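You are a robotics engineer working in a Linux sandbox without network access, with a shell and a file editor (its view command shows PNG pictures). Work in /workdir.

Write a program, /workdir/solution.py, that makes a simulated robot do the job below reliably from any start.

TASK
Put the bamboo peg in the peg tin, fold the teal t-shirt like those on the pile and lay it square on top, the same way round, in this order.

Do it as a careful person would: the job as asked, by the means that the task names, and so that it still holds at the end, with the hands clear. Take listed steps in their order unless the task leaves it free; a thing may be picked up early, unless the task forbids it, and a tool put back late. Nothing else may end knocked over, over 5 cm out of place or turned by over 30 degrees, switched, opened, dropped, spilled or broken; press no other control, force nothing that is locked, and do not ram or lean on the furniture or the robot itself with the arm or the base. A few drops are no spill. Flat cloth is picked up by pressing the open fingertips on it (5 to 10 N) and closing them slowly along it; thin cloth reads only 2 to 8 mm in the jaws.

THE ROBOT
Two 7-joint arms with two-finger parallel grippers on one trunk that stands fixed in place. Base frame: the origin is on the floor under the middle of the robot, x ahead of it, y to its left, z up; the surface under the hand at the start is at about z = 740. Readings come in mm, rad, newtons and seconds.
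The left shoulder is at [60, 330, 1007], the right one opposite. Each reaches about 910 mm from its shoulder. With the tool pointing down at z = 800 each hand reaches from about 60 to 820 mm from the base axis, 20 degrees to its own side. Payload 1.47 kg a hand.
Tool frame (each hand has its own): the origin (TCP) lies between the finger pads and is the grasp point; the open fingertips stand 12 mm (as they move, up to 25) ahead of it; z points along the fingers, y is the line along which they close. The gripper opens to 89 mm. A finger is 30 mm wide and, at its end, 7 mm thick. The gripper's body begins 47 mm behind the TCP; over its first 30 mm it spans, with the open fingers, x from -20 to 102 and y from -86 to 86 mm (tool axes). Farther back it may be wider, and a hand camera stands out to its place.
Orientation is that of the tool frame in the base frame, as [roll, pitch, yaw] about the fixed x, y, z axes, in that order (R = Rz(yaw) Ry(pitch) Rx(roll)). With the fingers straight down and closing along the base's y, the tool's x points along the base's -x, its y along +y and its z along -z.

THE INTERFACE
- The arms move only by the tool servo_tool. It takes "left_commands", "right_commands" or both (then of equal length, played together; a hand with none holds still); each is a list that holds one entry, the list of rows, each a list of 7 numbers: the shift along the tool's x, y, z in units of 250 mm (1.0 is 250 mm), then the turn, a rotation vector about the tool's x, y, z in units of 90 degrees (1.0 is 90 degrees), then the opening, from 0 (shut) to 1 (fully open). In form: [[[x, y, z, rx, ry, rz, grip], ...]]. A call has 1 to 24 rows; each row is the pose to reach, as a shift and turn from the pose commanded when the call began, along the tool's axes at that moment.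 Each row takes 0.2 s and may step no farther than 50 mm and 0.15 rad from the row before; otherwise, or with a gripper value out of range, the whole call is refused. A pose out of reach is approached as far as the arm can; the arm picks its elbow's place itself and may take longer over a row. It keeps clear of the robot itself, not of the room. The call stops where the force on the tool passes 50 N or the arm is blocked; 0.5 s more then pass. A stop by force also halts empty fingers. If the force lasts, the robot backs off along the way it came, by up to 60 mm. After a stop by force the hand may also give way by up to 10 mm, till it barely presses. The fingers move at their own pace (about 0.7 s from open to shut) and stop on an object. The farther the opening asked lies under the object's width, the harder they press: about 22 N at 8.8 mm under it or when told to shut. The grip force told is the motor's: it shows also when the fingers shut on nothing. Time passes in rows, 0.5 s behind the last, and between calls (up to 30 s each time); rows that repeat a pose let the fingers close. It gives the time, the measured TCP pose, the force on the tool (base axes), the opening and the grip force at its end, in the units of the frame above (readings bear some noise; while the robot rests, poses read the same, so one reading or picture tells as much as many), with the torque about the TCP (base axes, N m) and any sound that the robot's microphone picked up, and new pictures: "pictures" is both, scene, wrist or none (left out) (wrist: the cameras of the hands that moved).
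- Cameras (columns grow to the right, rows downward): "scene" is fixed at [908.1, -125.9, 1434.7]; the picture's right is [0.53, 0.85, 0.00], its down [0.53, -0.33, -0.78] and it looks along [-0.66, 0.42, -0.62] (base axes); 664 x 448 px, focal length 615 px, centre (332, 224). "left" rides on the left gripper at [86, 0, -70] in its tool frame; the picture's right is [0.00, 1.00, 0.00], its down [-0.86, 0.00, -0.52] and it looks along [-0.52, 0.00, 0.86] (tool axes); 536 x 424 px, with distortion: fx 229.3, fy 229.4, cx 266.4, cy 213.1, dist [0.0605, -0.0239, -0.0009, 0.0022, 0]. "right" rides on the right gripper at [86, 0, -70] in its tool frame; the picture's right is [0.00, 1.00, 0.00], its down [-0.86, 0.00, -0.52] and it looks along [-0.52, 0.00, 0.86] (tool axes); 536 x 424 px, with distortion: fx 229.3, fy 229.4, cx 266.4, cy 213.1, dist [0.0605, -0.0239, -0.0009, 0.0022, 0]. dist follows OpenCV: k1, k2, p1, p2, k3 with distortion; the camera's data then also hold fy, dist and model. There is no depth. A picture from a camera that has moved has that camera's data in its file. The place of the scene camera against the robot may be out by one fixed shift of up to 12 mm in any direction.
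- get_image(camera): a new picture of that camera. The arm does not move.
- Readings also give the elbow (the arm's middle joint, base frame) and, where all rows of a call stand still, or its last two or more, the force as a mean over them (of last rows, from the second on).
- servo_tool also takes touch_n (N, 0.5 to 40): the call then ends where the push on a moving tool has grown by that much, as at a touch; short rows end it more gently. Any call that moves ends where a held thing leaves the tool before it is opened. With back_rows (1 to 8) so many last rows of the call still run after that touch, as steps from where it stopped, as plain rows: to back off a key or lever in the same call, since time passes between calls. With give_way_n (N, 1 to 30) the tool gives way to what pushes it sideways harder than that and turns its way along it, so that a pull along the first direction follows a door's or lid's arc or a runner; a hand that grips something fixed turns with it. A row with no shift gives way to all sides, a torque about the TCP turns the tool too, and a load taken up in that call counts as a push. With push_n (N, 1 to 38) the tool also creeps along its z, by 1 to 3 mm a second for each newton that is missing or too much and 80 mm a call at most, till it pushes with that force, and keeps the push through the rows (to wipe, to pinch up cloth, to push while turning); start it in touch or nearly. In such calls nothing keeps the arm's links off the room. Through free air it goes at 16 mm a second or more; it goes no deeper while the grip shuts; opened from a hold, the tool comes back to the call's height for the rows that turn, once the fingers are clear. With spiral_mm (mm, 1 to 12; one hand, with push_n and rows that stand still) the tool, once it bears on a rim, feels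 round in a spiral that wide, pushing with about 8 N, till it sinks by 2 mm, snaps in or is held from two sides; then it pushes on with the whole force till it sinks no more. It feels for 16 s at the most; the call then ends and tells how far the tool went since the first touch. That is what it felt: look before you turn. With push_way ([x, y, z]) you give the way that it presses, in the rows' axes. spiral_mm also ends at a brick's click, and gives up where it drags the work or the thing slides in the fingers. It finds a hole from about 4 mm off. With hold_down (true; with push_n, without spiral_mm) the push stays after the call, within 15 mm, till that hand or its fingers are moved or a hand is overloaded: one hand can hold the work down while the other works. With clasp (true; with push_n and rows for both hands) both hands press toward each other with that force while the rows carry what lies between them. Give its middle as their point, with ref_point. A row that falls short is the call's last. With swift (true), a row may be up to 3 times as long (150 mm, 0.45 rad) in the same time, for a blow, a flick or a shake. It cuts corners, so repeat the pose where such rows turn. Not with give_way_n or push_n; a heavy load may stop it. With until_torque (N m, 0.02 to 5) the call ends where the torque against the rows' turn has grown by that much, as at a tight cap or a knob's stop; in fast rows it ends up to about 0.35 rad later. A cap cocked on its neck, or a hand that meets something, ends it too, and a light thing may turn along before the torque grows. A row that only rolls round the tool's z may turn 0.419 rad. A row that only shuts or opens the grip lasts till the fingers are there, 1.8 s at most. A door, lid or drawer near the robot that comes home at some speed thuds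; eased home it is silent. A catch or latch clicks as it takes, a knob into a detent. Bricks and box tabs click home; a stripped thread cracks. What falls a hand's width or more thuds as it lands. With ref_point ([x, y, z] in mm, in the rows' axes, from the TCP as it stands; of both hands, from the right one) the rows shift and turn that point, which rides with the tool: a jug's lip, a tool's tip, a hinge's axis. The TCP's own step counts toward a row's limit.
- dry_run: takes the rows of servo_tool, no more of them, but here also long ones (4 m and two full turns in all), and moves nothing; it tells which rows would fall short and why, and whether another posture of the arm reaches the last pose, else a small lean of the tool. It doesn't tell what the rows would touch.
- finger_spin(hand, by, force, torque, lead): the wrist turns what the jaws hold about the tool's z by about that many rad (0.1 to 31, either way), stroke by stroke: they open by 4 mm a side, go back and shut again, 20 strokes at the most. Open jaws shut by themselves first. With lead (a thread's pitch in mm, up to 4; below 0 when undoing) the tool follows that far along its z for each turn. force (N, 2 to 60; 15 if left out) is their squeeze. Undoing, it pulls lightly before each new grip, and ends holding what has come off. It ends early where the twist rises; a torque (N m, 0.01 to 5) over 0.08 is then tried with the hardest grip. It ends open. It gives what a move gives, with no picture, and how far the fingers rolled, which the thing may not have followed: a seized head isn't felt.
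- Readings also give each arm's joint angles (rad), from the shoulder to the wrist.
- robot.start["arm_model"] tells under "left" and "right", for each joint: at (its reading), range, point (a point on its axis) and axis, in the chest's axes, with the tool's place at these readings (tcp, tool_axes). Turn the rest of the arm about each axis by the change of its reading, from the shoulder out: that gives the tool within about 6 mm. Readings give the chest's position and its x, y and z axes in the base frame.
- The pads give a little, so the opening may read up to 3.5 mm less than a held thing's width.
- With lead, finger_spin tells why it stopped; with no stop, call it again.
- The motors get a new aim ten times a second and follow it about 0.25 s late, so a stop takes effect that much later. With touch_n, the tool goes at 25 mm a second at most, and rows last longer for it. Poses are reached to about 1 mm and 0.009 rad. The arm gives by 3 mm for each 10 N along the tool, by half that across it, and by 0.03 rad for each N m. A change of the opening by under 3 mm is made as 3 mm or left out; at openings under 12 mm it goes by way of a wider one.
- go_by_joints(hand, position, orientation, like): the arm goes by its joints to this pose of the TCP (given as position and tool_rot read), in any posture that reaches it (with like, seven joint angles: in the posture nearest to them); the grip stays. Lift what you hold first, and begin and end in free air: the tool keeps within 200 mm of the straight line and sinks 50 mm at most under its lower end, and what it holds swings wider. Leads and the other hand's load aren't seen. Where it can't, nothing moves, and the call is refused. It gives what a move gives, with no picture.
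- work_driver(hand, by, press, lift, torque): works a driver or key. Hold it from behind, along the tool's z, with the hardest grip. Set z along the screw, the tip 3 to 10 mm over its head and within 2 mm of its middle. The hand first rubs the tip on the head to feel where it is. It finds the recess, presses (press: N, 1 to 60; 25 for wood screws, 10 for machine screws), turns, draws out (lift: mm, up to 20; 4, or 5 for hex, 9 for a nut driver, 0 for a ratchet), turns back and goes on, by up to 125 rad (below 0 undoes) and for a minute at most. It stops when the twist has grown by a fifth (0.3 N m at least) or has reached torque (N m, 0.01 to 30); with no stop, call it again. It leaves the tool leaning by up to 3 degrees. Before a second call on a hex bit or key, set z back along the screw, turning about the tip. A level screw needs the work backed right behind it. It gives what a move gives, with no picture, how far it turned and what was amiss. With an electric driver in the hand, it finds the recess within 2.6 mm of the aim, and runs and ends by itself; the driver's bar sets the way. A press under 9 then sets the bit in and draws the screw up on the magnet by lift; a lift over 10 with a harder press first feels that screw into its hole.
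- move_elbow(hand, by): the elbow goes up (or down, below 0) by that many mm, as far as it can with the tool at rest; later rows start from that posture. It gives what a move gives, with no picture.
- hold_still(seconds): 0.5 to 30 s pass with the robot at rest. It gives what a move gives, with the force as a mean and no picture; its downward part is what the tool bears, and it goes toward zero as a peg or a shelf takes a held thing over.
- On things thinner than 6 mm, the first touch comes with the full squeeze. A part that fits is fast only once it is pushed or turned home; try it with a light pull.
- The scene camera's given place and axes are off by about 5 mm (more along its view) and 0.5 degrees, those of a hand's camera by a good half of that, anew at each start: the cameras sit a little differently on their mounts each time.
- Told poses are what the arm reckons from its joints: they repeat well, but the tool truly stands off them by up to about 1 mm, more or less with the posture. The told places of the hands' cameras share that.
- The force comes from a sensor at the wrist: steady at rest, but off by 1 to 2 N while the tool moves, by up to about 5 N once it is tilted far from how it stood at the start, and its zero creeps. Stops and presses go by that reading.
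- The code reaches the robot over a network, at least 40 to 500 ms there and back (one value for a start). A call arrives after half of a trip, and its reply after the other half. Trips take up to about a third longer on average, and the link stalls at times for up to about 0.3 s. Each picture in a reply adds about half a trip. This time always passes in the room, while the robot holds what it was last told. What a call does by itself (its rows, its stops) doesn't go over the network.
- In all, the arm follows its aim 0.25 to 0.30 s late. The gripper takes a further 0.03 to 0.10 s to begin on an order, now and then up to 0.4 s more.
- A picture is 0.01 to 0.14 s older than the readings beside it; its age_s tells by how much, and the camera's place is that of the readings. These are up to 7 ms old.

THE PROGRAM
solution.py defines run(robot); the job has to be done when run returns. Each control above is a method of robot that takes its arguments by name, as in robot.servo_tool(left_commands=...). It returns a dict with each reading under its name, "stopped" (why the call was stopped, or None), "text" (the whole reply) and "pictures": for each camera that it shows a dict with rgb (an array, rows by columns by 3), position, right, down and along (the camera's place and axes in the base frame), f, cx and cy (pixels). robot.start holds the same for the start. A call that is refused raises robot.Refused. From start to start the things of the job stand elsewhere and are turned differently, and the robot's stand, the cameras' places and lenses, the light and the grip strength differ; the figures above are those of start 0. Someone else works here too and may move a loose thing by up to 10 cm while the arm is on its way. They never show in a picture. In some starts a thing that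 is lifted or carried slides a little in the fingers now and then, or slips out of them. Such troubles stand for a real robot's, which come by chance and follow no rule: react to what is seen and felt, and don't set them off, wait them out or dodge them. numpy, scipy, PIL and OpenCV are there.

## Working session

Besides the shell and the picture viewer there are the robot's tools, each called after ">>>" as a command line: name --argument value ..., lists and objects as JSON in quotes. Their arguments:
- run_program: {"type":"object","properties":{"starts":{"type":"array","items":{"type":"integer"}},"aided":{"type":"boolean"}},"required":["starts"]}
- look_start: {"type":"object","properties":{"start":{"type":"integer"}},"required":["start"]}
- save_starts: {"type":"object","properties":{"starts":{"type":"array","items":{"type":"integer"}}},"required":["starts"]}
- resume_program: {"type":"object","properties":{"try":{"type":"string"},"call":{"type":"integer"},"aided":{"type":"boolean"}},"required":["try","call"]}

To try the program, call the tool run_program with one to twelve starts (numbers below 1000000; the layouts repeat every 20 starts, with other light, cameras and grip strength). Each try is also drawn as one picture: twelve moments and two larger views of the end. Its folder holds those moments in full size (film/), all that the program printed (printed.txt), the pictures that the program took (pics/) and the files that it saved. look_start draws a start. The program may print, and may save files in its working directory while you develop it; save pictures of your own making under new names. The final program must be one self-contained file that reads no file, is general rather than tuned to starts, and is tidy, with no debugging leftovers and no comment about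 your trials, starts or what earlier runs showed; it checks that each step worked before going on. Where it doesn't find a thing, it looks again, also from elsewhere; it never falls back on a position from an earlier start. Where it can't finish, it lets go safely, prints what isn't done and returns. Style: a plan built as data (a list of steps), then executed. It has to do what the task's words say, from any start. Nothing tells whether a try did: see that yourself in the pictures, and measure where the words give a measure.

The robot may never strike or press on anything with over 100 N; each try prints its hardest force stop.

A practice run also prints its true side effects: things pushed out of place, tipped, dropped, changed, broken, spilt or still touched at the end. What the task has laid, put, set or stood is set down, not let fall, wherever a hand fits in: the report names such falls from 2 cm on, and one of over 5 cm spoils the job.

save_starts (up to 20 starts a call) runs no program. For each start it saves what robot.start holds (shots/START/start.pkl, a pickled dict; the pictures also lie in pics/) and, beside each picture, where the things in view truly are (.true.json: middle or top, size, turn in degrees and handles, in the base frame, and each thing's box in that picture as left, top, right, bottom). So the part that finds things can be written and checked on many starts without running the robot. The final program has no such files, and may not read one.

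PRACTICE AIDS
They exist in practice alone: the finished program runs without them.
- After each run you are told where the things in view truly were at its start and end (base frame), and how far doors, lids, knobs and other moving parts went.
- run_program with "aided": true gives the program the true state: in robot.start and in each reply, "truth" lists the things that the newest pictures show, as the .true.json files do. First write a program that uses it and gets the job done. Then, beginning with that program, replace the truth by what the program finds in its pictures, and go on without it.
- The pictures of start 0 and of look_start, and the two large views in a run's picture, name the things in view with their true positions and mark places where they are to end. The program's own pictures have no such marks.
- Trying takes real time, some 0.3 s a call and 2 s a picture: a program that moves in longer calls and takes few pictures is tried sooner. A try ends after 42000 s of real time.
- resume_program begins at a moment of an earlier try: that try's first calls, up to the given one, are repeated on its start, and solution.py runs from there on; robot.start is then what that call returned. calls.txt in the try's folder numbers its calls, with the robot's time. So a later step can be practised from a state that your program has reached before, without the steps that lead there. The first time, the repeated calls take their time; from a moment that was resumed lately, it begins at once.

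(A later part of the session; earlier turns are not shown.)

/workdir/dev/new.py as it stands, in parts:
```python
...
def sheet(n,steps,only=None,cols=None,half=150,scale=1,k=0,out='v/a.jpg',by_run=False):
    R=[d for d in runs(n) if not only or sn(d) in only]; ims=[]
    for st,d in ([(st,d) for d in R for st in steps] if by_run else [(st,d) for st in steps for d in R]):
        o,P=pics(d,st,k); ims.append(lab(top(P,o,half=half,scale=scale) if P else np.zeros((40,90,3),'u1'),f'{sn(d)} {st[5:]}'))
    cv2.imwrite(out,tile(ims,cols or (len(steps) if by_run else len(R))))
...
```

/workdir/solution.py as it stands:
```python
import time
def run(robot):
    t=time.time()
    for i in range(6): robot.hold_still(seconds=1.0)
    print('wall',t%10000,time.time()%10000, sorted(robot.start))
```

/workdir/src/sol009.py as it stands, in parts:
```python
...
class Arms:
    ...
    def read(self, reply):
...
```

```bash
cd /workdir; cat dev/new.py; cat dev/fake2.py; cat dev/layouts.py; ls runs/009_start316 runs/009_start316/film; ls runs/009_start316/pics | wc -l
```

```text
import sys,time; sys.path.insert(0,'/workdir/dev')
from show import tile,lab,runs,obs,bgr,shirt,ortho,load
import glob,os
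exec(open('/workdir/src/a_base.py').read()+open('/workdir/src/b_steps.py').read())
np.set_printoptions(precision=1,suppress=True,linewidth=200)
def arr(p): return {k:(np.asarray(v) if isinstance(v,(list,tuple)) else v) for k,v in p.items()}
def gained(p,g): return {**p,'rgb':(p['rgb']*g).clip(0,255).astype(np.uint8)}
def oldpics(d,tag):
    o=obs(d,tag); s=obs(d,'survey')[0]
    if not o: return None,None
    return o[-1],[gained(o[-1]['pictures'][h],colour_gains(s['pictures'][h])) for h in HANDS if h in o[-1]['pictures']]
def sn(d): return int(d.split('start')[1].split('_')[0])
def files(d,pat): return sorted(glob.glob(f'{d}/obs_*_{pat}.pkl'))
def rgain(d): return {h:colour_gains(load(files(d,'find_things.'+h)[0])['pictures'][h]) for h in HANDS}
def pics(d,step,k=0):
    """k-th pair of pictures taken in a step, and the reply."""
    G=rgain(d); P=[]; o=None
    for h in HANDS:
        F=files(d,f'{step}.{h}')
        if len(F)>(k if k>=0 else -k-1):
            x=load(F[k]); P.append(gained(x['pictures'][h],G[h])); o=x if o is None or shirt(x) else o
    return o,P
def px(p): return tuple(int(round(v)) for v in ((np.array(p[:2])-CORNER)/CELL)[::-1])
def top(P,o=None,z=745,half=150,x1=740,c=None,scale=1,draw=None):
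    im=mosaic(P,z)[0].astype('u1')[:,:,::-1].copy(); t=shirt(o) if o else None
    if draw: draw(im)
    cy=px((0,c if c is not None else t['centre'][1] if t else 30))[0]; lo=max(0,cy-half); n=int((x1-150)/2)
    im=np.ascontiguousarray(im[:n,lo:lo+2*half][::-1,::-1])
    if scale!=1: im=cv2.resize(im,None,fx=scale,fy=scale,interpolation=cv2.INTER_CUBIC)
    if t:
        for k,p in enumerate(t['own_corners']+[t['neck']]):
            u,v=px(p); cv2.putText(im,'HhSsN'[k],(int((2*half-1-(u-lo))*scale)-4,int((n-1-v)*scale)+4),0,0.35,(0,0,255),1)
    return im
def sheet(n,steps,only=None,cols=None,half=150,scale=1,k=0,out='v/a.jpg',by_run=False):
    R=[d for d in runs(n) if not only or sn(d) in only]; ims=[]
    for st,d in ([(st,d) for d in R for st in steps] if by_run else [(st,d) for st in steps for d in R]):
        o,P=pics(d,st,k); ims.append(lab(top(P,o,half=half,scale=scale) if P else np.zeros((40,90,3),'u1'),f'{sn(d)} {st[5:]}'))
    cv2.imwrite(out,tile(ims,cols or (len(steps) if by_run else len(R))))
def film(d,pat,cams=('scene',),s=0.6,crop=None):
    ims=[]
    for f in files(d,pat):
        o=load(f)
        for c in cams:
            if c in o['pictures']:
                im=bgr(o['pictures'][c]); im=im if crop is None else im[crop[0]:crop[1],crop[2]:crop[3]]
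                ims.append(lab(cv2.resize(im,None,fx=s,fy=s,interpolation=cv2.INTER_AREA),f"{sn(d)} {os.path.basename(f)[5:18]}"))
    return ims
"""Runs the steps on the kinematic stand-in with made-up sightings."""
import sys; sys.path.insert(0,'/workdir/dev')
from fake import Fake
import pickle,numpy as np
from layouts import L
def go(n,extra='',verbose=False):
    G={}; exec(open('/workdir/src/a_base.py').read()+open('/workdir/src/b_steps.py').read()+extra,G)
    l=L[n%20]; f=Fake(n); place=G['place']; cells=G['cells_in']; GRID=G['GRID']; SH=G['SHIRT']
    pile=l.get('pile',np.array([400,-470.,10]))
    G['find_tin']=lambda P:l['tin'].copy(); G['find_pile']=lambda P:pile.copy()
    G['find_peg']=lambda P,z=None:(l['tin'] if z else l['peg']).copy()
    heap=np.array([(452,0),(400,10),(320,100),(335,210),(490,150),(495,55)],float)
    G['find_shirt']=lambda *a:cells(heap); le=G['loose_ends']
    G['find_hanging_corner']=lambda P,top:np.array([390,15,988.])
    G['Arms'].picture=lambda s,h:None
    D=np.load('/workdir/dev/D.npy')
    def step():
        fr=sys._getframe(); names=[]
        while fr: names.append(fr.f_code.co_name); fr=fr.f_back
        return next((x for x in names if x in [s.action.__name__ for s in G['PLAN']]),'x')
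    def see(s,middle,z=0):
        x=min(middle[0]+60,525); s.arms.look({"left": (x, max(middle[1] + 150, 150)), "right": (x, min(middle[1] - 150, -100))}); st=step()
        poly={'find_side_seam':D,'find_right_side':np.c_[SH[:,0],np.minimum(SH[:,1],92)],'find_hem':np.c_[SH[:,0],SH[:,1].clip(-93,93)],'find_packet':np.c_[SH[:,0].clip(0,226),SH[:,1].clip(-93,93)]}.get(st)
        s.footprint=cells(place(s.shirt,poly)); return GRID[s.footprint],GRID[s.footprint][:500*(st=='find_side_seam')]
    G['Job'].see_shirt=see
    sv=f.servo_tool
    def servo(**k):
        o=sv(**k)
        if step()=='put_peg_in_tin' and f.g['left']==0: o['left_grip_width']=16
        for h in f.track:
            if f.track[h]:
                Q=np.array(f.track[h]); 
                if verbose or abs(Q[:,6]).max()>2.9 or Q[:,3].max()>2.97: print('    ',f.n,step(),h,np.round(f.p[h]),'j7',Q[:,6].min().round(2),Q[:,6].max().round(2),'j4',Q[:,3].max().round(2),'j6',Q[:,5].min().round(2),Q[:,5].max().round(2),file=sys.stderr)
        return o
    f.servo_tool=servo
    fs=G['Job'].free_spot
    def free(s,shape,*a):
        r=fs(s,shape,*a); p=place(r,G['dense'](shape,12.)); print('   spot',r,'tin',G['gap'](s.tin,G['TIN'],p).min().round(),'board',G['gap'](s.pile,G['BOARD'],p).min().round(),file=sys.stderr); return r
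    G['Job'].free_spot=free; G['MOST_SETBACKS']=0
    print('start',n,file=sys.stderr); G['run'](f); print('   time',round(f.t),'calls',f.n,file=sys.stderr)
if __name__=='__main__':
    for n in sys.argv[1:]: go(int(n.rstrip('v')),verbose=n.endswith('v'))
import json,glob,pickle,numpy as np,os
L={}
def take(s,things):
    for t in things or []:
        k=t['name']; c=t.get('centre') or t.get('top')
        if c is None: continue
        if k.startswith('folded') and c[2]>770: L.setdefault(s,{}).setdefault('pile',np.array([*c[:2],(t['yaw']+180)%180-90]))
        if k=='peg tin': L.setdefault(s,{}).setdefault('tin',np.array([*c[:2],t['yaw']]))
        if k=='bamboo peg': L.setdefault(s,{}).setdefault('peg',np.array([*c[:2],t['yaw']]))
        if k=='washing basket': L.setdefault(s,{}).setdefault('basket',np.array([*c[:2],t['yaw']]))
for s in range(20):
    for f in glob.glob(f'/workdir/shots/{s}/**/*.true.json',recursive=True): take(s,json.load(open(f))['things'])
for f in glob.glob('/workdir/runs/0*/obs_000_survey.pkl'):
    take(int(f.split('start')[1].split('/')[0])%20,pickle.load(open(f,'rb')).get('truth'))
for s,p in {1:(383,-442,-2),3:(440,-482,-24),8:(373,-457,-10)}.items(): L[s].setdefault('pile',np.array(p,float))
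for s,p in {10:(372,-389,11),13:(371,-414,28),15:(369,-450,-18),17:(358,-377,9)}.items(): L[s].setdefault('pile',np.array(p,float))
runs/009_start316:
calls.txt
film
film.png
log.txt
obs_000_find_things.left.pkl
obs_001_find_things.right.pkl
obs_002_find_things.left.pkl
obs_003_find_things.right.pkl
obs_004_put_peg_in_tin.left.pkl
obs_005_put_peg_in_tin.right.pkl
obs_006_put_peg_in_tin.left.pkl
obs_007_put_peg_in_tin.left.pkl
obs_008_put_peg_in_tin.left.pkl
obs_009_lift_by_loose_end.left.pkl
obs_010_lift_by_loose_end.right.pkl
obs_011_lift_by_loose_end.right.pkl
obs_012_catch_hanging_corner.left.pkl
obs_013_catch_hanging_corner.left.pkl
obs_014_catch_hanging_corner.left.pkl
obs_015_spread_along_diagonal.carry.pkl
obs_016_spread_along_diagonal.carry.pkl
obs_017_find_side_seam.left.pkl
obs_018_find_side_seam.right.pkl
obs_019_turn_over_and_fold_left.pinch.pkl
obs_020_turn_over_and_fold_left.carry.pkl
obs_021_turn_over_and_fold_left.carry.pkl
obs_022_turn_over_and_fold_left.carry.pkl
obs_023_turn_over_and_fold_left.carry.pkl
obs_024_find_right_side.left.pkl
obs_025_find_right_side.right.pkl
obs_026_fold_right.pinch.pkl
obs_027_fold_right.carry.pkl
obs_028_find_hem.left.pkl
obs_029_find_hem.right.pkl
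obs_030_fold_in_half.pinch.pkl
obs_031_fold_in_half.carry.pkl
obs_032_find_packet.left.pkl
obs_033_find_packet.right.pkl
obs_034_find_packet.right.pkl
obs_035_lay_on_pile.pinch.pkl
obs_036_lay_on_pile.carry.pkl
obs_037_lay_on_pile.carry.pkl
obs_038_lay_on_pile.carry.pkl
obs_039_check_pile.left.pkl
obs_040_check_pile.right.pkl
obs_041_x.left.pkl
pics
printed.txt
solution.py

runs/009_start316/film:
00_0s.png
01_20s.png
02_41s.png
03_62s.png
04_82s.png
05_97s.png
06_113s.png
07_131s.png
08_155s.png
09_173s.png
10_192s.png
11_209s.png
150
```

View /workdir/start0/pics/000_scene.png

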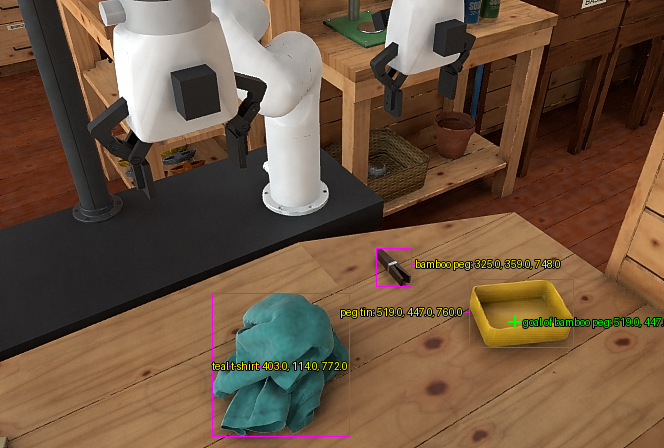

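```bash
cd /workdir; cat > /tmp/s.py <<'E'
exec(open('/workdir/dev/new.py').read())
sheet(9,['find_side_seam'],cols=4,half=170,scale=1,out='v/a.jpg')
sheet(9,['find_side_seam','find_right_side','find_hem','find_packet'],only=[316,305,309,320],by_run=True,half=170,out='v/b.jpg')
E
python3 /tmp/s.py; cat runs/009_start316/log.txt | cut -c1-250 | sed -n 1,200p | grep -v '^      obs' | head -90
```

```text
(array([ 78., 174.]), 800, 1, 0.6, 38, {'left': 55, 'right': -55})
1 [find_things.joints] t=4 wall=11 l:[470, 330, 1195] F[0.0, 0.0, 0.0] w88.9 j[ 0.   1.5 -0. ] r:[463, 7, 1108] F[0.0, -0.1, -0.2] w88.9 j[ 0.2  1.4 -2.4] 
2 [find_things.joints] t=8 wall=25 l:[470, 330, 1195] F[-0.1, 0.0, 0.3] w88.9 j[ 0.   1.5 -0. ] r:[470, -231, 1194] F[0.2, 0.0, -0.1] w88.9 j[-0.1  1.5  0.2] 
3 [find_things.look] t=9 wall=30 l:[470, 330, 1195] F[-0.1, 0.0, 0.1] w88.9 j[ 0.   1.5 -0. ] r:[471, -229, 1195] F[0.1, 0.0, -0.2] w88.9 j[-0.1  1.5  0.2] 
      find_tin [495.2 406.6  84.1]
6 [find_things.look] t=11 wall=41 l:[470, 329, 1194] F[-0.1, -0.2, -0.2] w88.9 j[ 0.   1.5 -0. ] r:[470, -230, 1194] F[0.3, -0.2, 0.2] w88.9 j[-0.1  1.5  0.2] 
      find_pile [ 407.5 -340.3  -23. ]
9 [put_peg_in_tin.look] t=14 wall=53 l:[470, 330, 1195] F[0.1, 0.1, 0.3] w88.9 j[ 0.   1.5 -0. ] r:[470, -230, 1195] F[0.4, 0.0, 0.2] w88.9 j[-0.1  1.5  0.3] 
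      find_peg [356.9 451.8  87. ]
12 [put_peg_in_tin.move] t=20 wall=81 l:[357, 453, 894] F[0.0, 0.1, 0.4] w52.8 j[-0.   2.7  1.1] r:[470, -231, 1195] F[0.1, -0.4, 0.3] w88.9 j[-0.1  1.5  0.3] 
      find_peg [354.2 462.6  86.4]
14 [put_peg_in_tin.move] t=24 wall=103 l:[354, 462, 768] F[0.2, 0.1, 0.1] w52.8 j[-0.   2.8  1.1] r:[469, -230, 1195] F[0.1, -0.2, 0.4] w88.9 j[-0.1  1.5  0.3] 
15 [put_peg_in_tin.move] t=25 wall=111 l:[354, 462, 768] F[0.1, 0.0, 0.0] w15.6 j[-0.   2.8  1.1] r:[469, -230, 1195] F[0.1, -0.4, 0.2] w88.9 j[-0.   1.5  0.3] 
16 [put_peg_in_tin.carry] t=27 wall=120 l:[354, 462, 818] F[-0.2, 0.2, -0.2] w15.6 j[-0.   2.8  1.1] r:[469, -230, 1195] F[0.1, -0.2, 0.3] w88.9 j[-0.   1.5  0.3] 
17 [put_peg_in_tin.carry] t=28 wall=132 l:[496, 407, 817] F[-0.4, 0.2, 0.0] w15.6 j[0.1 2.3 1.3] r:[469, -229, 1195] F[0.2, -0.3, 0.2] w88.9 j[-0.   1.5  0.3] 
      find_tin [491.7 416.2 -96.6]
19 [put_peg_in_tin.carry] t=30 wall=143 l:[492, 416, 784] F[0.3, -0.1, 0.3] w15.6 j[0.1 2.4 1.3] r:[469, -230, 1195] F[0.0, -0.3, 0.0] w88.9 j[-0.   1.5  0.3] 
20 [put_peg_in_tin.move] t=32 wall=155 l:[492, 416, 771] F[-0.2, 0.0, 0.2] w15.6 j[0.1 2.4 1.3] r:[469, -230, 1195] F[-0.1, -0.3, 0.0] w88.9 j[-0.   1.5  0.3] STOP stopped in row 4 (left hand): the force on the tool changed by as much as was asked; t
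21 [put_peg_in_tin.move] t=34 wall=165 l:[491, 416, 824] F[-0.1, 0.0, 0.1] w30.4 j[0.1 2.3 1.3] r:[469, -230, 1195] F[-0.2, -0.1, 0.1] w88.9 j[-0.   1.5  0.3] 
22 [put_peg_in_tin.move] t=36 wall=173 l:[493, 416, 924] F[-0.3, 0.1, 0.2] w88.9 j[0.1 2.2 1.2] r:[469, -230, 1195] F[0.0, -0.3, 0.0] w88.9 j[-0.   1.5  0.3] 
      find_peg [495.3 412.2  86.8]
24 [lift_by_loose_end.look] t=41 wall=196 l:[469, 330, 1194] F[-0.1, 0.2, -0.1] w88.9 j[ 0.1  1.5 -0. ] r:[470, -230, 1195] F[0.0, 0.0, 0.0] w88.9 j[-0.1  1.5  0.2] 
27 [lift_by_loose_end.move] t=48 wall=225 l:[357, 298, 1013] F[2.5, -1.4, -2.0] w70.8 j[-0.4  2.5  0.6] r:[450, 0, 975] F[-0.1, 0.0, 0.2] w88.9 j[0.2 1.9 2.3] 
28 [lift_by_loose_end.move] t=49 wall=230 l:[350, 295, 1002] F[2.7, -1.5, -2.3] w70.8 j[-0.4  2.5  0.6] r:[451, 0, 975] F[0.0, -0.1, 0.1] w88.9 j[0.2 1.9 2.3] 
30 [lift_by_loose_end.pinch] t=51 wall=241 l:[349, 295, 1001] F[2.6, -1.4, -2.2] w70.8 j[-0.4  2.5  0.6] r:[452, 18, 884] F[0.0, 0.2, 0.4] w48.8 j[0.2 2.  2.4] 
31 [lift_by_loose_end.pinch] t=56 wall=566 l:[349, 295, 1001] F[2.7, -1.5, -2.4] w70.8 j[-0.4  2.5  0.6] r:[452, 19, 768] F[-0.1, -1.0, 5.9] w4.8 j[0.2 2.  2.4] 
32 [lift_by_loose_end.carry] t=62 wall=923 l:[350, 295, 1001] F[2.8, -1.5, -2.3] w70.8 j[-0.4  2.5  0.6] r:[430, -23, 1332] F[0.0, 0.4, -0.9] w4.8 j[ 0.1  1.2 -0.2] 
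33 [lift_by_loose_end.carry] t=66 wall=1002 l:[350, 295, 1001] F[2.6, -1.7, -2.5] w70.8 j[-0.4  2.5  0.6] r:[430, -33, 1474] F[-0.2, 0.5, -0.8] w4.8 j[-0.1  1.4 -1.2] 
34 [catch_hanging_corner.move] t=67 wall=1023 l:[339, 263, 924] F[2.6, -1.5, -2.2] w70.8 j[-0.4  2.6  0.3] r:[430, -33, 1474] F[-0.4, 0.6, -0.9] w4.8 j[-0.1  1.4 -1.2] 
36 [catch_hanging_corner.move] t=69 wall=1092 l:[491, 265, 923] F[2.4, -1.5, -2.8] w70.8 j[-0.2  2.1  0.5] r:[430, -33, 1474] F[-0.4, 0.6, -0.9] w4.8 j[-0.1  1.4 -1.2] 
38 [catch_hanging_corner.move] t=71 wall=1155 l:[415, 265, 924] F[2.8, -1.6, -2.5] w70.8 j[-0.3  2.3  0.4] r:[430, -33, 1474] F[-0.4, 0.5, -1.0] w4.8 j[-0.1  1.4 -1.2] 
      find_hanging_corner [373.3 -29.7 980.5]
40 [catch_hanging_corner.move] t=76 wall=1344 l:[374, -21, 996] F[2.4, -1.2, -2.5] w2.9 j[0.2 2.6 0.8] r:[430, -33, 1474] F[-0.4, 0.5, -0.8] w4.8 j[-0.1  1.4 -1.2] 
      spot [390. 110.   0.] tin 57.0 board 27.0
41 [spread_along_diagonal.carry] t=82 wall=1491 l:[545, 349, 864] F[0.0, -1.8, -0.6] w2.9 j[-0.1  2.1  1.4] r:[545, -130, 863] F[-0.1, 2.2, 0.4] w4.8 j[-0.1  2.  -1.4] 
42 [spread_along_diagonal.carry] t=84 wall=1548 l:[390, 349, 824] F[-0.2, -2.2, -0.5] w2.9 j[-0.1  2.7  1.5] r:[389, -131, 786] F[0.2, 2.2, 0.4] w4.8 j[-0.   2.6 -1.2] 
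43 [spread_along_diagonal.release] t=87 wall=1630 l:[391, 363, 905] F[-0.3, 0.1, -0.1] w39.6 j[-0.1  2.6  1.5] r:[390, -145, 867] F[0.0, 0.3, 0.1] w39.6 j[-0.   2.6 -1.2] 
44 [find_side_seam.look] t=90 wall=1640 l:[525, 260, 1214] F[-0.5, 0.2, 0.0] w88.9 j[-0.1  1.2  0.1] r:[526, -100, 1213] F[0.1, 0.1, 0.4] w88.9 j[-0.   0.8  0.5] 
      fit_shirt (np.float64(0.130602256763493), array([592.4, -94.3, 150.7]), array([ 192.1, -349.8]))
      spot [245.  44.   8.] tin 151.0 board 26.0
47 [turn_over_and_fold_left.pinch] t=97 wall=1661 l:[359, 243, 885] F[-0.4, 0.0, 0.3] w40.0 j[0.3 2.7 2.7] r:[604, 93, 883] F[0.3, 0.1, 0.3] w39.6 j[ 0.4  1.2 -1.8] 
48 [turn_over_and_fold_left.pinch] t=101 wall=1741 l:[355, 227, 770] F[1.9, 2.5, 11.2] w3.3 j[0.4 2.8 2.8] r:[607, 96, 768] F[-0.9, -1.0, 5.5] w2.4 j[ 0.3  1.2 -1.8] 
49 [turn_over_and_fold_left.carry] t=107 wall=1948 l:[588, 138, 1208] F[-0.3, 0.4, -0.2] w2.9 j[0.3 0.9 0.9] r:[397, -62, 1231] F[0.6, -0.3, -0.2] w2.4 j[0.2 1.3 0.2] 
50 [turn_over_and_fold_left.move] t=110 wall=2053 l:[611, 165, 1207] F[0.0, 0.5, -0.7] w2.9 j[0.2 0.9 0.8] r:[397, -62, 1231] F[0.6, 0.2, -0.2] w2.4 j[0.2 1.3 0.1] 
51 [turn_over_and_fold_left.carry] t=113 wall=2150 l:[650, -118, 1209] F[1.0, 1.0, -2.2] w2.9 j[0.3 1.2 0.9] r:[389, -275, 1233] F[0.5, -0.1, -0.2] w2.4 j[-0.1  1.6  0.1] 
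52 [turn_over_and_fold_left.carry] t=119 wall=2406 l:[613, 224, 810] F[0.1, 0.0, -0.4] w2.9 j[0.2 1.9 0.3] r:[303, 186, 819] F[0.1, 0.3, 0.2] w2.4 j[0.5 2.  1. ] 
53 [turn_over_and_fold_left.carry] t=123 wall=2554 l:[623, 144, 774] F[-0.4, -0.3, 2.0] w2.9 j[0.  1.3 0.8] r:[319, 83, 775] F[0.1, 0.1, 0.5] w2.4 j[0.9 2.5 0.3] 
54 [turn_over_and_fold_left.release] t=125 wall=2632 l:[627, 117, 855] F[0.0, -0.1, 1.6] w36.1 j[0.  1.2 0.8] r:[323, 56, 855] F[-0.2, -0.1, 0.4] w35.2 j[1.4 2.5 0.1] 
55 [find_right_side.look] t=129 wall=2652 l:[522, 204, 1214] F[-0.1, 0.1, 0.2] w88.4 j[0.  1.1 0.3] r:[521, -101, 1214] F[-0.5, -0.1, 0.1] w88.9 j[1.1 0.8 0.7] 
56 [find_right_side.joints] t=131 wall=2657 l:[522, 204, 1214] F[-0.1, 0.1, 0.2] w88.4 j[0.  1.1 0.3] r:[521, -100, 1215] F[-0.7, -0.2, 0.1] w88.9 j[0.  0.9 0.5] 
      edges s 25.0 426.0 right [-195 -244 -205 -168 -165 -158 -154] left [66 76 85 92 94 96 92]
59 [fold_right.pinch] t=136 wall=2668 l:[656, -38, 885] F[0.6, 0.9, 0.9] w40.0 j[0.1 1.2 0.8] r:[426, -168, 884] F[-0.7, 0.3, 0.3] w39.6 j[0.  2.4 0.2] 
60 [fold_right.pinch] t=140 wall=2758 l:[656, -25, 768] F[-0.5, -0.8, 6.5] w3.5 j[0.1 1.2 0.8] r:[426, -150, 769] F[0.7, -2.9, 10.3] w4.0 j[0.  2.5 0.2] 
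61 [fold_right.carry] t=143 wall=2888 l:[639, 47, 771] F[0.6, 0.2, 1.6] w3.5 j[0.5 1.8 0.3] r:[372, 46, 773] F[0.0, -0.9, 2.7] w4.0 j[0.2 2.1 0.9] 
62 [fold_right.release] t=146 wall=2968 l:[632, 75, 850] F[0.6, 0.3, -1.1] w35.6 j[0.5 1.8 0.3] r:[366, 73, 852] F[-0.2, -0.5, 0.2] w36.1 j[0.2 1.9 0.9] 
63 [find_hem.look] t=150 wall=2973 l:[525, 221, 1216] F[-0.1, 0.3, 0.2] w88.9 j[0.4 1.1 0.3] r:[526, -100, 1214] F[0.1, 0.1, 0.4] w88.9 j[0.  0.8 0.5] 
      edges s 0.0 413.0 right [-103 -103 -100 -102 -101  -98  -92  -88] left [80 88 92 98 99 99 95 90]
66 [fold_in_half.pinch] t=155 wall=2983 l:[635, 174, 883] F[0.1, 0.6, -0.8] w44.4 j[0.3 1.7 1.9] r:[666, 52, 885] F[-0.3, 0.1, 0.2] w44.0 j[-0.   1.2  1.5] 
67 [fold_in_half.pinch] t=159 wall=3052 l:[616, 168, 770] F[1.3, 1.5, 4.9] w4.0 j[0.2 1.9 1.9] r:[650, 47, 770] F[1.5, 0.0, 5.0] w3.5 j[-0.   1.2  1.5] 
68 [fold_in_half.carry] t=162 wall=3162 l:[335, 93, 790] F[0.6, -0.2, -0.7] w3.5 j[0.6 2.8 2.2] r:[370, -25, 790] F[-0.2, -0.2, 0.5] w3.3 j[0.1 2.5 1.6] 
69 [fold_in_half.release] t=165 wall=3234 l:[307, 86, 871] F[0.4, 0.7, -0.6] w35.6 j[0.6 2.8 2.2] r:[343, -34, 870] F[0.0, -0.5, 0.1] w35.2 j[0.1 2.6 1.7] 
70 [find_packet.look] t=169 wall=3242 l:[473, 200, 1215] F[-0.3, 0.2, 0.0] w88.9 j[0.  1.3 0.3] r:[474, -98, 1215] F[-0.2, -0.2, 0.0] w88.9 j[-0.1  1.1  0.5] 
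73 [find_packet.look] t=173 wall=3253 l:[474, 200, 1215] F[0.0, 0.4, 0.0] w88.9 j[0.  1.3 0.3] r:[428, -339, 1103] F[0.0, -0.4, 0.0] w88.9 j[-0.4  2.   0.1] 
      find_pile [ 405.8 -345.1  -19.1]
75 [lay_on_pile.pinch] t=178 wall=3264 l:[471, 127, 884] F[0.4, -0.2, -0.5] w52.8 j[0.1 2.2 1.9] r:[504, 13, 885] F[0.1, 0.2, 0.0] w52.8 j[-0.1  1.7  1.5] 
76 [lay_on_pile.pinch] t=182 wall=3351 l:[450, 121, 773] F[2.6, 0.2, 6.1] w5.9 j[0.1 2.4 1.8] r:[482, 9, 774] F[1.7, 1.6, 6.6] w4.8 j[-0.1  1.9  1.5] 
77 [lay_on_pile.carry] t=186 wall=3552 l:[294, 76, 1026] F[0.4, -0.2, -0.9] w5.5 j[0.2 2.4 2.3] r:[327, -37, 1023] F[-0.3, 0.2, -0.4] w4.4 j[-0.1  2.2  1.8] 
78 [lay_on_pile.carry] t=192 wall=3755 l:[569, -328, 1018] F[1.6, -0.5, -2.8] w5.5 j[0.3 1.2 1.9] r:[541, -453, 1029] F[-0.2, 0.9, -0.1] w4.4 j[-0.7  1.8  1.3] 
79 [lay_on_pile.carry] t=196 wall=3890 l:[343, -260, 829] F[1.2, 0.1, 0.6] w5.5 j[-0.   1.8  2.5] r:[316, -374, 830] F[1.4, 0.7, 2.6] w4.4 j[-0.5  2.9  1.6] 
80 [lay_on_pile.release] t=199 wall=3963 l:[305, -247, 906] F[0.6, 0.6, -1.1] w44.4 j[-0.   1.9  2.5] r:[280, -361, 908] F[-0.2, 0.2, -0.1] w44.4 j[-0.4  2.8  1.7] 
81 [check_pile.look] t=203 wall=3970 l:[470, 200, 1104] F[-0.2, 0.4, 0.0] w88.4 j[-0.4  1.8  0.4] r:[426, -344, 1105] F[0.0, -0.2, -0.3] w88.9 j[-0.6  2.   0.2] 
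84 [x.move] t=208 wall=3981 l:[518, -3, 943] F[1.7, -0.4, -2.0] w88.4 j[-0.4  2.1  1. ] r:[426, -344, 1105] F[-0.4, -0.1, -0.1] w88.9 j[-0.6  2.   0.2] 
```

View /workdir/v/a.jpg

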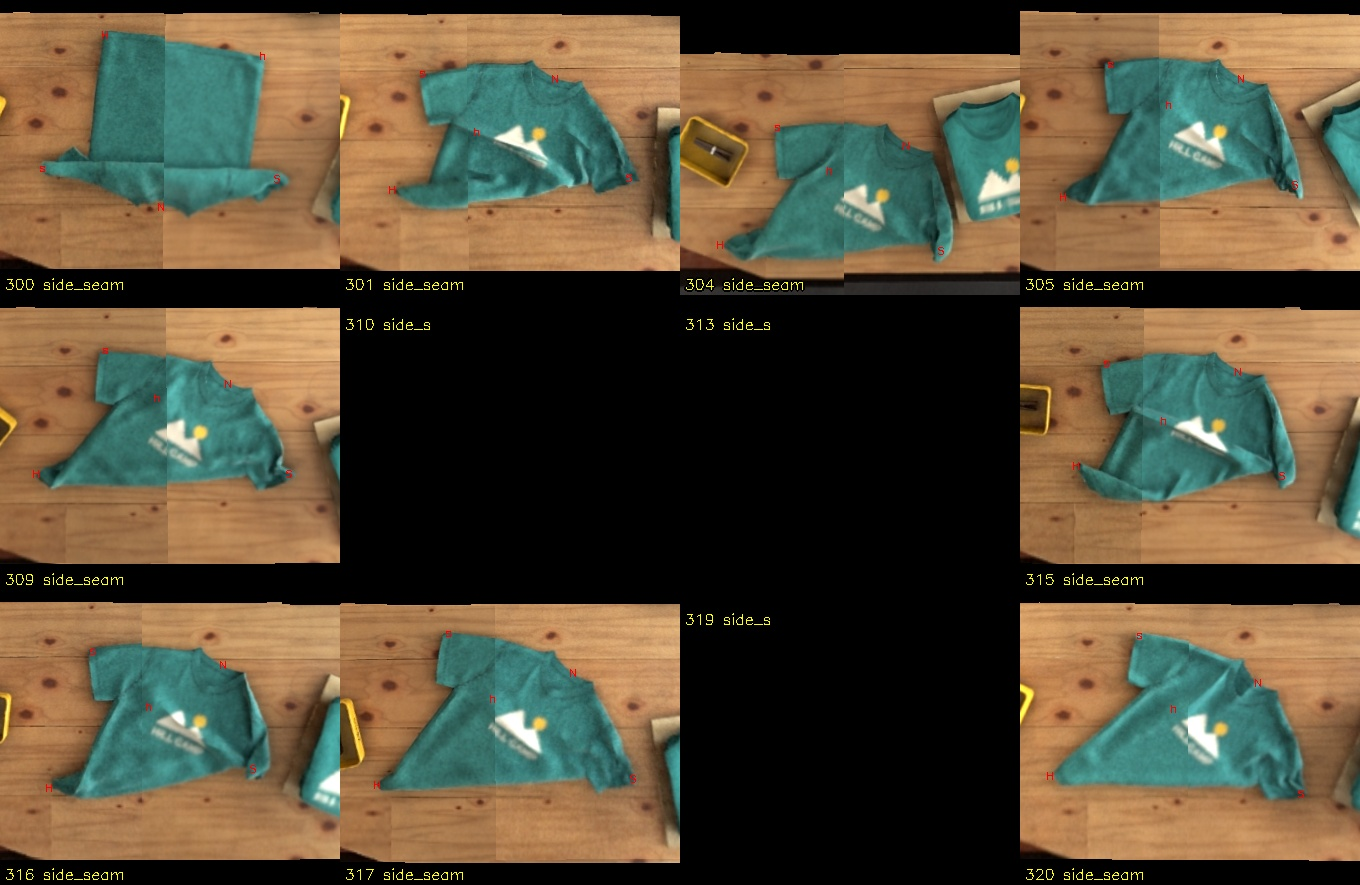

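View /workdir/v/b.jpg

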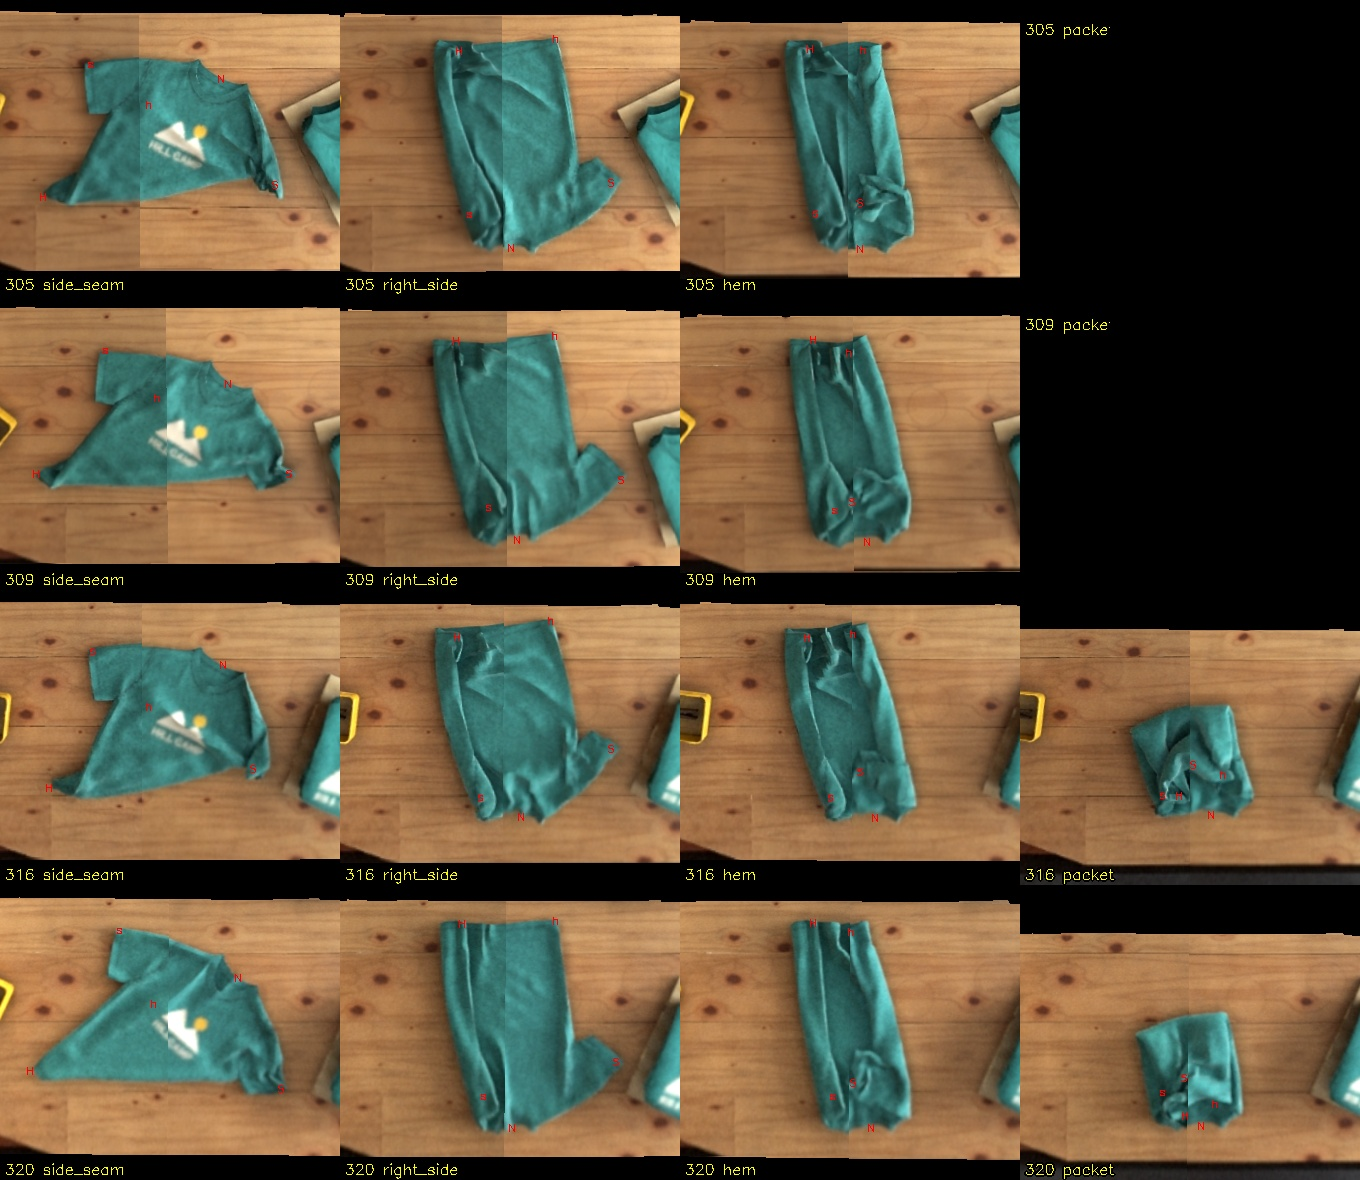

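```bash
cd /workdir; cat dev/show.py; cat dev/fake.py; for n in 005 006 007 008; do d=$(ls -d runs/${n}_* | head -1); echo == $d; ls $d | sed 's/obs_[0-9]*_//' | sort | uniq -c | sort -rn | head -30 | tr '\n' ';'; echo; done
```

```text
import sys,glob,os; sys.path.insert(0,'/workdir/dev')
from vis import *
def tile(ims,cols):
    h=max(i.shape[0] for i in ims); w=max(i.shape[1] for i in ims)
    ims=[cv2.copyMakeBorder(i,0,h-i.shape[0],0,w-i.shape[1],0) for i in ims]
    ims+=[np.zeros_like(ims[0])]*(-len(ims)%cols)
    return np.vstack([np.hstack(ims[i:i+cols]) for i in range(0,len(ims),cols)])
def lab(im,t): 
    im=np.ascontiguousarray(im); cv2.putText(im,t,(4,im.shape[0]-6),0,0.5,(0,0,0),3); cv2.putText(im,t,(4,im.shape[0]-6),0,0.5,(0,255,255),1); return im
def runs(n): return sorted(glob.glob(f'/workdir/runs/{int(n):03d}_*'),key=lambda d:int(d.split('start')[1].split('_')[0]))
def obs(d,tag): return [load(f) for f in sorted(glob.glob(f'{d}/obs_*_{tag}.pkl'))]
def bgr(p,s=1): 
    im=p['rgb'][:,:,::-1].copy(); return im if s==1 else cv2.resize(im,None,fx=s,fy=s,interpolation=cv2.INTER_AREA if s<1 else cv2.INTER_CUBIC)
def shirt(o):
    for t in o.get('truth') or []:
        if t['name']=='teal t-shirt' and 'own_corners' in t: return t
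def stage(n,tags,cam='right',xr=(180,720),half=270,res=2.0,cols=6,out='v/a.jpg',only=None,z=745):
    ims=[]
    for tag in tags:
      for d in runs(n):
        s=int(d.split('start')[1].split('_')[0])
        if only and s not in only: continue
        o=obs(d,tag)
        if not o: ims.append(lab(np.zeros((50,50,3),'u1'),str(s))); continue
        o=o[-1]; t=shirt(o); c=t['centre'][1] if t else 50; yr=(int(c-half),int(c+half))
        im=ortho(o['pictures'][cam],z=z,xr=xr,yr=yr,res=res)
        if t:
            for k,p in enumerate(t['own_corners']+[t['neck']]): cv2.putText(im,'HHSSN'[k],(int((yr[1]-p[1])/res)-4,int((xr[1]-p[0])/res)+4),0,0.35,(0,0,255),1)
        ims.append(lab(im,f'{s} {tag}'))
    cv2.imwrite(out,tile(ims,cols))
def seq(d,items,s=0.6,cols=5,out='v/a.jpg'):
    ims=[]
    for f in sorted(glob.glob(f'{d}/obs_*.pkl')):
        tag=os.path.basename(f)[8:-4]
        for t,c in items:
            if t==tag:
                o=load(f)
                for cam in c.split():
                    if cam in o['pictures']:
                        im=bgr(o['pictures'][cam]); im=cv2.resize(im,(int(536*s),int(424*s)),interpolation=cv2.INTER_AREA)
                        ims.append(lab(im,f"{d.split('start')[1]} {os.path.basename(f)[5:7]} {tag} {cam}"))
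    if out: cv2.imwrite(out,tile(ims,cols))
    return ims
def looks(n,tags,only=None,xr=(170,760),half=300,res=2.0,cols=6,out='v/a.jpg',z=746,per_run=False):
    ims=[]; R=[d for d in runs(n) if not only or int(d.split('start')[1].split('_')[0]) in only]
    for d,tag in ([(d,t) for d in R for t in tags] if per_run else [(d,t) for t in tags for d in R]):
        s=d.split('start')[1]; o=obs(d,tag)
        if not o: ims.append(lab(np.zeros((50,90,3),'u1'),s)); continue
        o=o[-1]; t=shirt(o); c=np.mean([o[h+'_position'][1] for h in ('left','right') if h in o['pictures']]); yr=(int(c-half),int(c+half))
        A,B=[ortho(o['pictures'].get(k) or o['pictures'].get('left') or o['pictures']['right'],z=z,xr=xr,yr=yr,res=res) for k in('left','right')]; A=(A*min(1.6,120/A[:,:,1].mean())).clip(0,255).astype('u1'); B=(B*min(1.6,120/B[:,:,1].mean())).clip(0,255).astype('u1')
        im=np.hstack([A[:,:A.shape[1]//2],B[:,A.shape[1]//2:]])
        if t:
            for k,p in enumerate(t['own_corners']+[t['neck']]): cv2.putText(im,'HHSsN'[k],(int((yr[1]-p[1])/res)-4,int((xr[1]-p[0])/res)+4),0,0.35,(0,0,255),1)
        ims.append(lab(im,f'{s} {tag}'))
    cv2.imwrite(out,tile(ims,cols))
"""Kinematic stand-in for the robot: catches crashes, too-long rows and joint limits."""
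import sys,os,json,pickle,copy,runpy,numpy as np
sys.path.insert(0,'/workdir/dev')
from kin import *
class Refused(Exception): pass
class Fake:
    Refused=Refused
    def __init__(s,n,start=None):
        s.start=start or pickle.load(open(f'/workdir/shots/{n%20}/start.pkl','rb'))
        if 'truth' not in s.start:
            s.start['truth']=sum((json.load(open(f'/workdir/shots/{n%20}/pics/000_{c}.true.json'))['things'] for c in('scene','left','right')),[])
        s.K={h:Kin(h) for h in HANDS}; s.q={h:np.array(s.start[h+'_joint angles']) for h in HANDS}
        s.p={h:np.array(s.start[h+'_position']) for h in HANDS}; s.R={h:Rot.from_euler('xyz',s.start[h+'_tool_rot']).as_matrix() for h in HANDS}
        s.g={h:s.start[h+'_grip_width'] for h in HANDS}; s.t=0; s.n=0
    def reply(s,pics=None,stop=None):
        o={k:v for k,v in s.start.items() if k!='pictures'}; o['time']=s.t; o['stopped']=stop; o['text']=''; o['pictures']=s.start['pictures'] if pics else {}
        for h in HANDS:
            o[h+'_position']=list(s.p[h]); o[h+'_tool_rot']=list(Rot.from_matrix(s.R[h]).as_euler('xyz')); o[h+'_grip_width']=max(s.g[h],4.); o[h+'_joint angles']=list(s.q[h])
        return o
    def servo_tool(s,left_commands=None,right_commands=None,pictures=None,swift=False,touch_n=None,**kw):
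        s.n+=1; stop=None; N=0; s.track={h:[] for h in HANDS}
        for h,c in (('left',left_commands),('right',right_commands)):
            if c is None: continue
            rows=np.array(c[0]); assert 1<=len(rows)<=24; N=len(rows)
            p0,R0=s.p[h],s.R[h]; k=3 if swift else 1; warned=False
            for i,r in enumerate(rows):
                p=p0+R0@r[:3]*250; R=R0@Rot.from_rotvec(r[3:6]*np.pi/2).as_matrix()
                v=Rot.from_matrix(s.R[h].T@R).as_rotvec(); lim=0.419 if np.linalg.norm(v[:2])<1e-3 else 0.15*k
                if np.linalg.norm(p-s.p[h])>50*k or np.linalg.norm(v)>lim or not 0<=r[6]<=1: raise Refused(f'call {s.n} row {i+1} {h} {np.linalg.norm(p-s.p[h])} {v}')
                if touch_n and p[2]<764: stop='touch'; break
                q=s.q[h]; K=s.K[h]
                p1,R1,P,A=K.fk(q); J=np.vstack([np.cross(A,p1-P).T/300,A.T]); nul=np.linalg.svd(J)[2][-1]
                gr=-np.array([0,0,1,0,0.3,0,0])*q-((q-K.rng.mean(1))/(np.ptp(K.rng,axis=1)/2))**7*2
                q,ok=K.ik(p,R,q+nul*np.clip(nul@gr*0.2,-.05,.05))
                if not ok and not warned: print(f'!! call {s.n} row {i+1} {h} unreachable',np.round(p),np.round(q,2),file=sys.stderr); warned=True
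                s.q[h]=q; s.p[h]=p; s.R[h]=R; s.g[h]=r[6]*88.8; s.track[h].append(q)
        s.t+=N*.2+.7; s.clearance()
        return s.reply(pictures,stop)
    def clearance(s):
        T=s.track; n=max(len(T[h]) for h in HANDS); worst=(1e9,)
        for i in range(n):
            pts={}
            for h in HANDS:
                q=T[h][min(i,len(T[h])-1)] if T[h] else s.q[h]; p,R,P,A=s.K[h].fk(q); sh=np.array([60,330*(1 if h=='left' else -1),1007.]); wr=p-211*R[:,2]
                ch=[sh,P[3],wr,p-80*R[:,2]]; pts[h]=np.vstack([np.linspace(a,b,8) for a,b in zip(ch,ch[1:])])
            D=np.linalg.norm(pts['left'][:,None]-pts['right'][None],axis=2); worst=min(worst,(round(D.min()),i,*np.unravel_index(D.argmin(),D.shape)))
        if worst[0]<140: print('   close call',s.n,[int(x) for x in worst],np.round(s.p['left']),np.round(s.p['right']),file=sys.stderr)
    def go_by_joints(s,hand,position,orientation,like=None):
        R=Rot.from_euler('xyz',orientation).as_matrix(); q,ok=s.K[hand].ik(np.array(position),R,like if like is not None else s.q[hand],200)
        if not ok: print('!! go_by_joints unreachable',hand,position,file=sys.stderr)
        s.q[hand]=q; s.p[hand]=np.array(position); s.R[hand]=R; s.t+=3; s.n+=1; return s.reply()
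    def get_image(s,camera): s.t+=.3; return s.reply(True)
    def hold_still(s,seconds): s.t+=seconds; return s.reply()
if __name__=='__main__':
    import io,contextlib
    for n in map(int,sys.argv[1:]):
        d=f'/tmp/fake/000_start{n}'; os.makedirs(d,exist_ok=True); os.chdir(d)
        import glob; src=[x for x in glob.glob('/workdir/runs/00[56]_start*') if int(x.split('start')[1])%20==n%20]
        f=Fake(n); o=pickle.load(open(sorted(src)[-1]+'/obs_000_survey.pkl','rb')); f.start['pictures']={**f.start['pictures'],**o['pictures']}; f.start['pictures']={k:f.start['pictures'][k] for k in ('left','right','scene')}; print('start',n,file=sys.stderr)
        with contextlib.redirect_stdout(io.StringIO()): runpy.run_path('/workdir/solution.py')['run'](f)
        print('   time',round(f.t),'calls',f.n,file=sys.stderr)
== runs/005_start16
      2 sleevein.pkl;      2 sleeve_close.pkl;      2 rel3.pkl;      1 watch.pkl;      1 turn.pkl;      1 survey.pkl;      1 spread.pkl;      1 solution.py;      1 rel5.pkl;      1 rel4.pkl;      1 rel2.pkl;      1 rel1.pkl;      1 printed.txt;      1 place.pkl;      1 pics;      1 packetup.pkl;      1 packet_close.pkl;      1 overpile.pkl;      1 look4.pkl;      1 look3.pkl;      1 look2.pkl;      1 look1.pkl;      1 log.txt;      1 lift.pkl;      1 lay2.pkl;      1 lay1.pkl;      1 in.pkl;      1 hemup.pkl;      1 hemin.pkl;      1 hem_close.pkl;
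== runs/006_start100
      1 survey.pkl;      1 solution.py;      1 printed.txt;      1 pics;      1 overtin.pkl;      1 overpeg.pkl;      1 log.txt;      1 intin.pkl;      1 film.png;      1 film;      1 calls.txt;
== runs/007_start120
      2 sleeve_rel.pkl;      2 sleeve_in.pkl;      2 sleeve_close.pkl;      2 hem_rel.pkl;      2 hem_in.pkl;      2 hem_close.pkl;      1 watch.pkl;      1 survey.pkl;      1 spread.pkl;      1 solution.py;      1 shup.pkl;      1 shoulders_close.pkl;      1 rel2.pkl;      1 printed.txt;      1 place_rel.pkl;      1 place.pkl;      1 pics;      1 packetup.pkl;      1 packet_close.pkl;      1 overpile.pkl;      1 near.pkl;      1 look4.pkl;      1 look3b.pkl;      1 look3.pkl;      1 look2.pkl;      1 look1.pkl;      1 log.txt;      1 lay2.pkl;      1 hem2_rel.pkl;      1 hem2_in.pkl;
== runs/008_start200
      1 survey.pkl;      1 solution.py;      1 sideup.pkl;      1 sidelay.pkl;      1 side_close.pkl;      1 printed.txt;      1 pics;      1 near.pkl;      1 look2.pkl;      1 look1.pkl;      1 log.txt;      1 heap_close.pkl;      1 hang2.pkl;      1 hang1.pkl;      1 hang0.pkl;      1 flap2_close.pkl;      1 flap22_close.pkl;      1 flap1.pkl;      1 film.png;      1 film;      1 catch.pkl;      1 calls.txt;
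```

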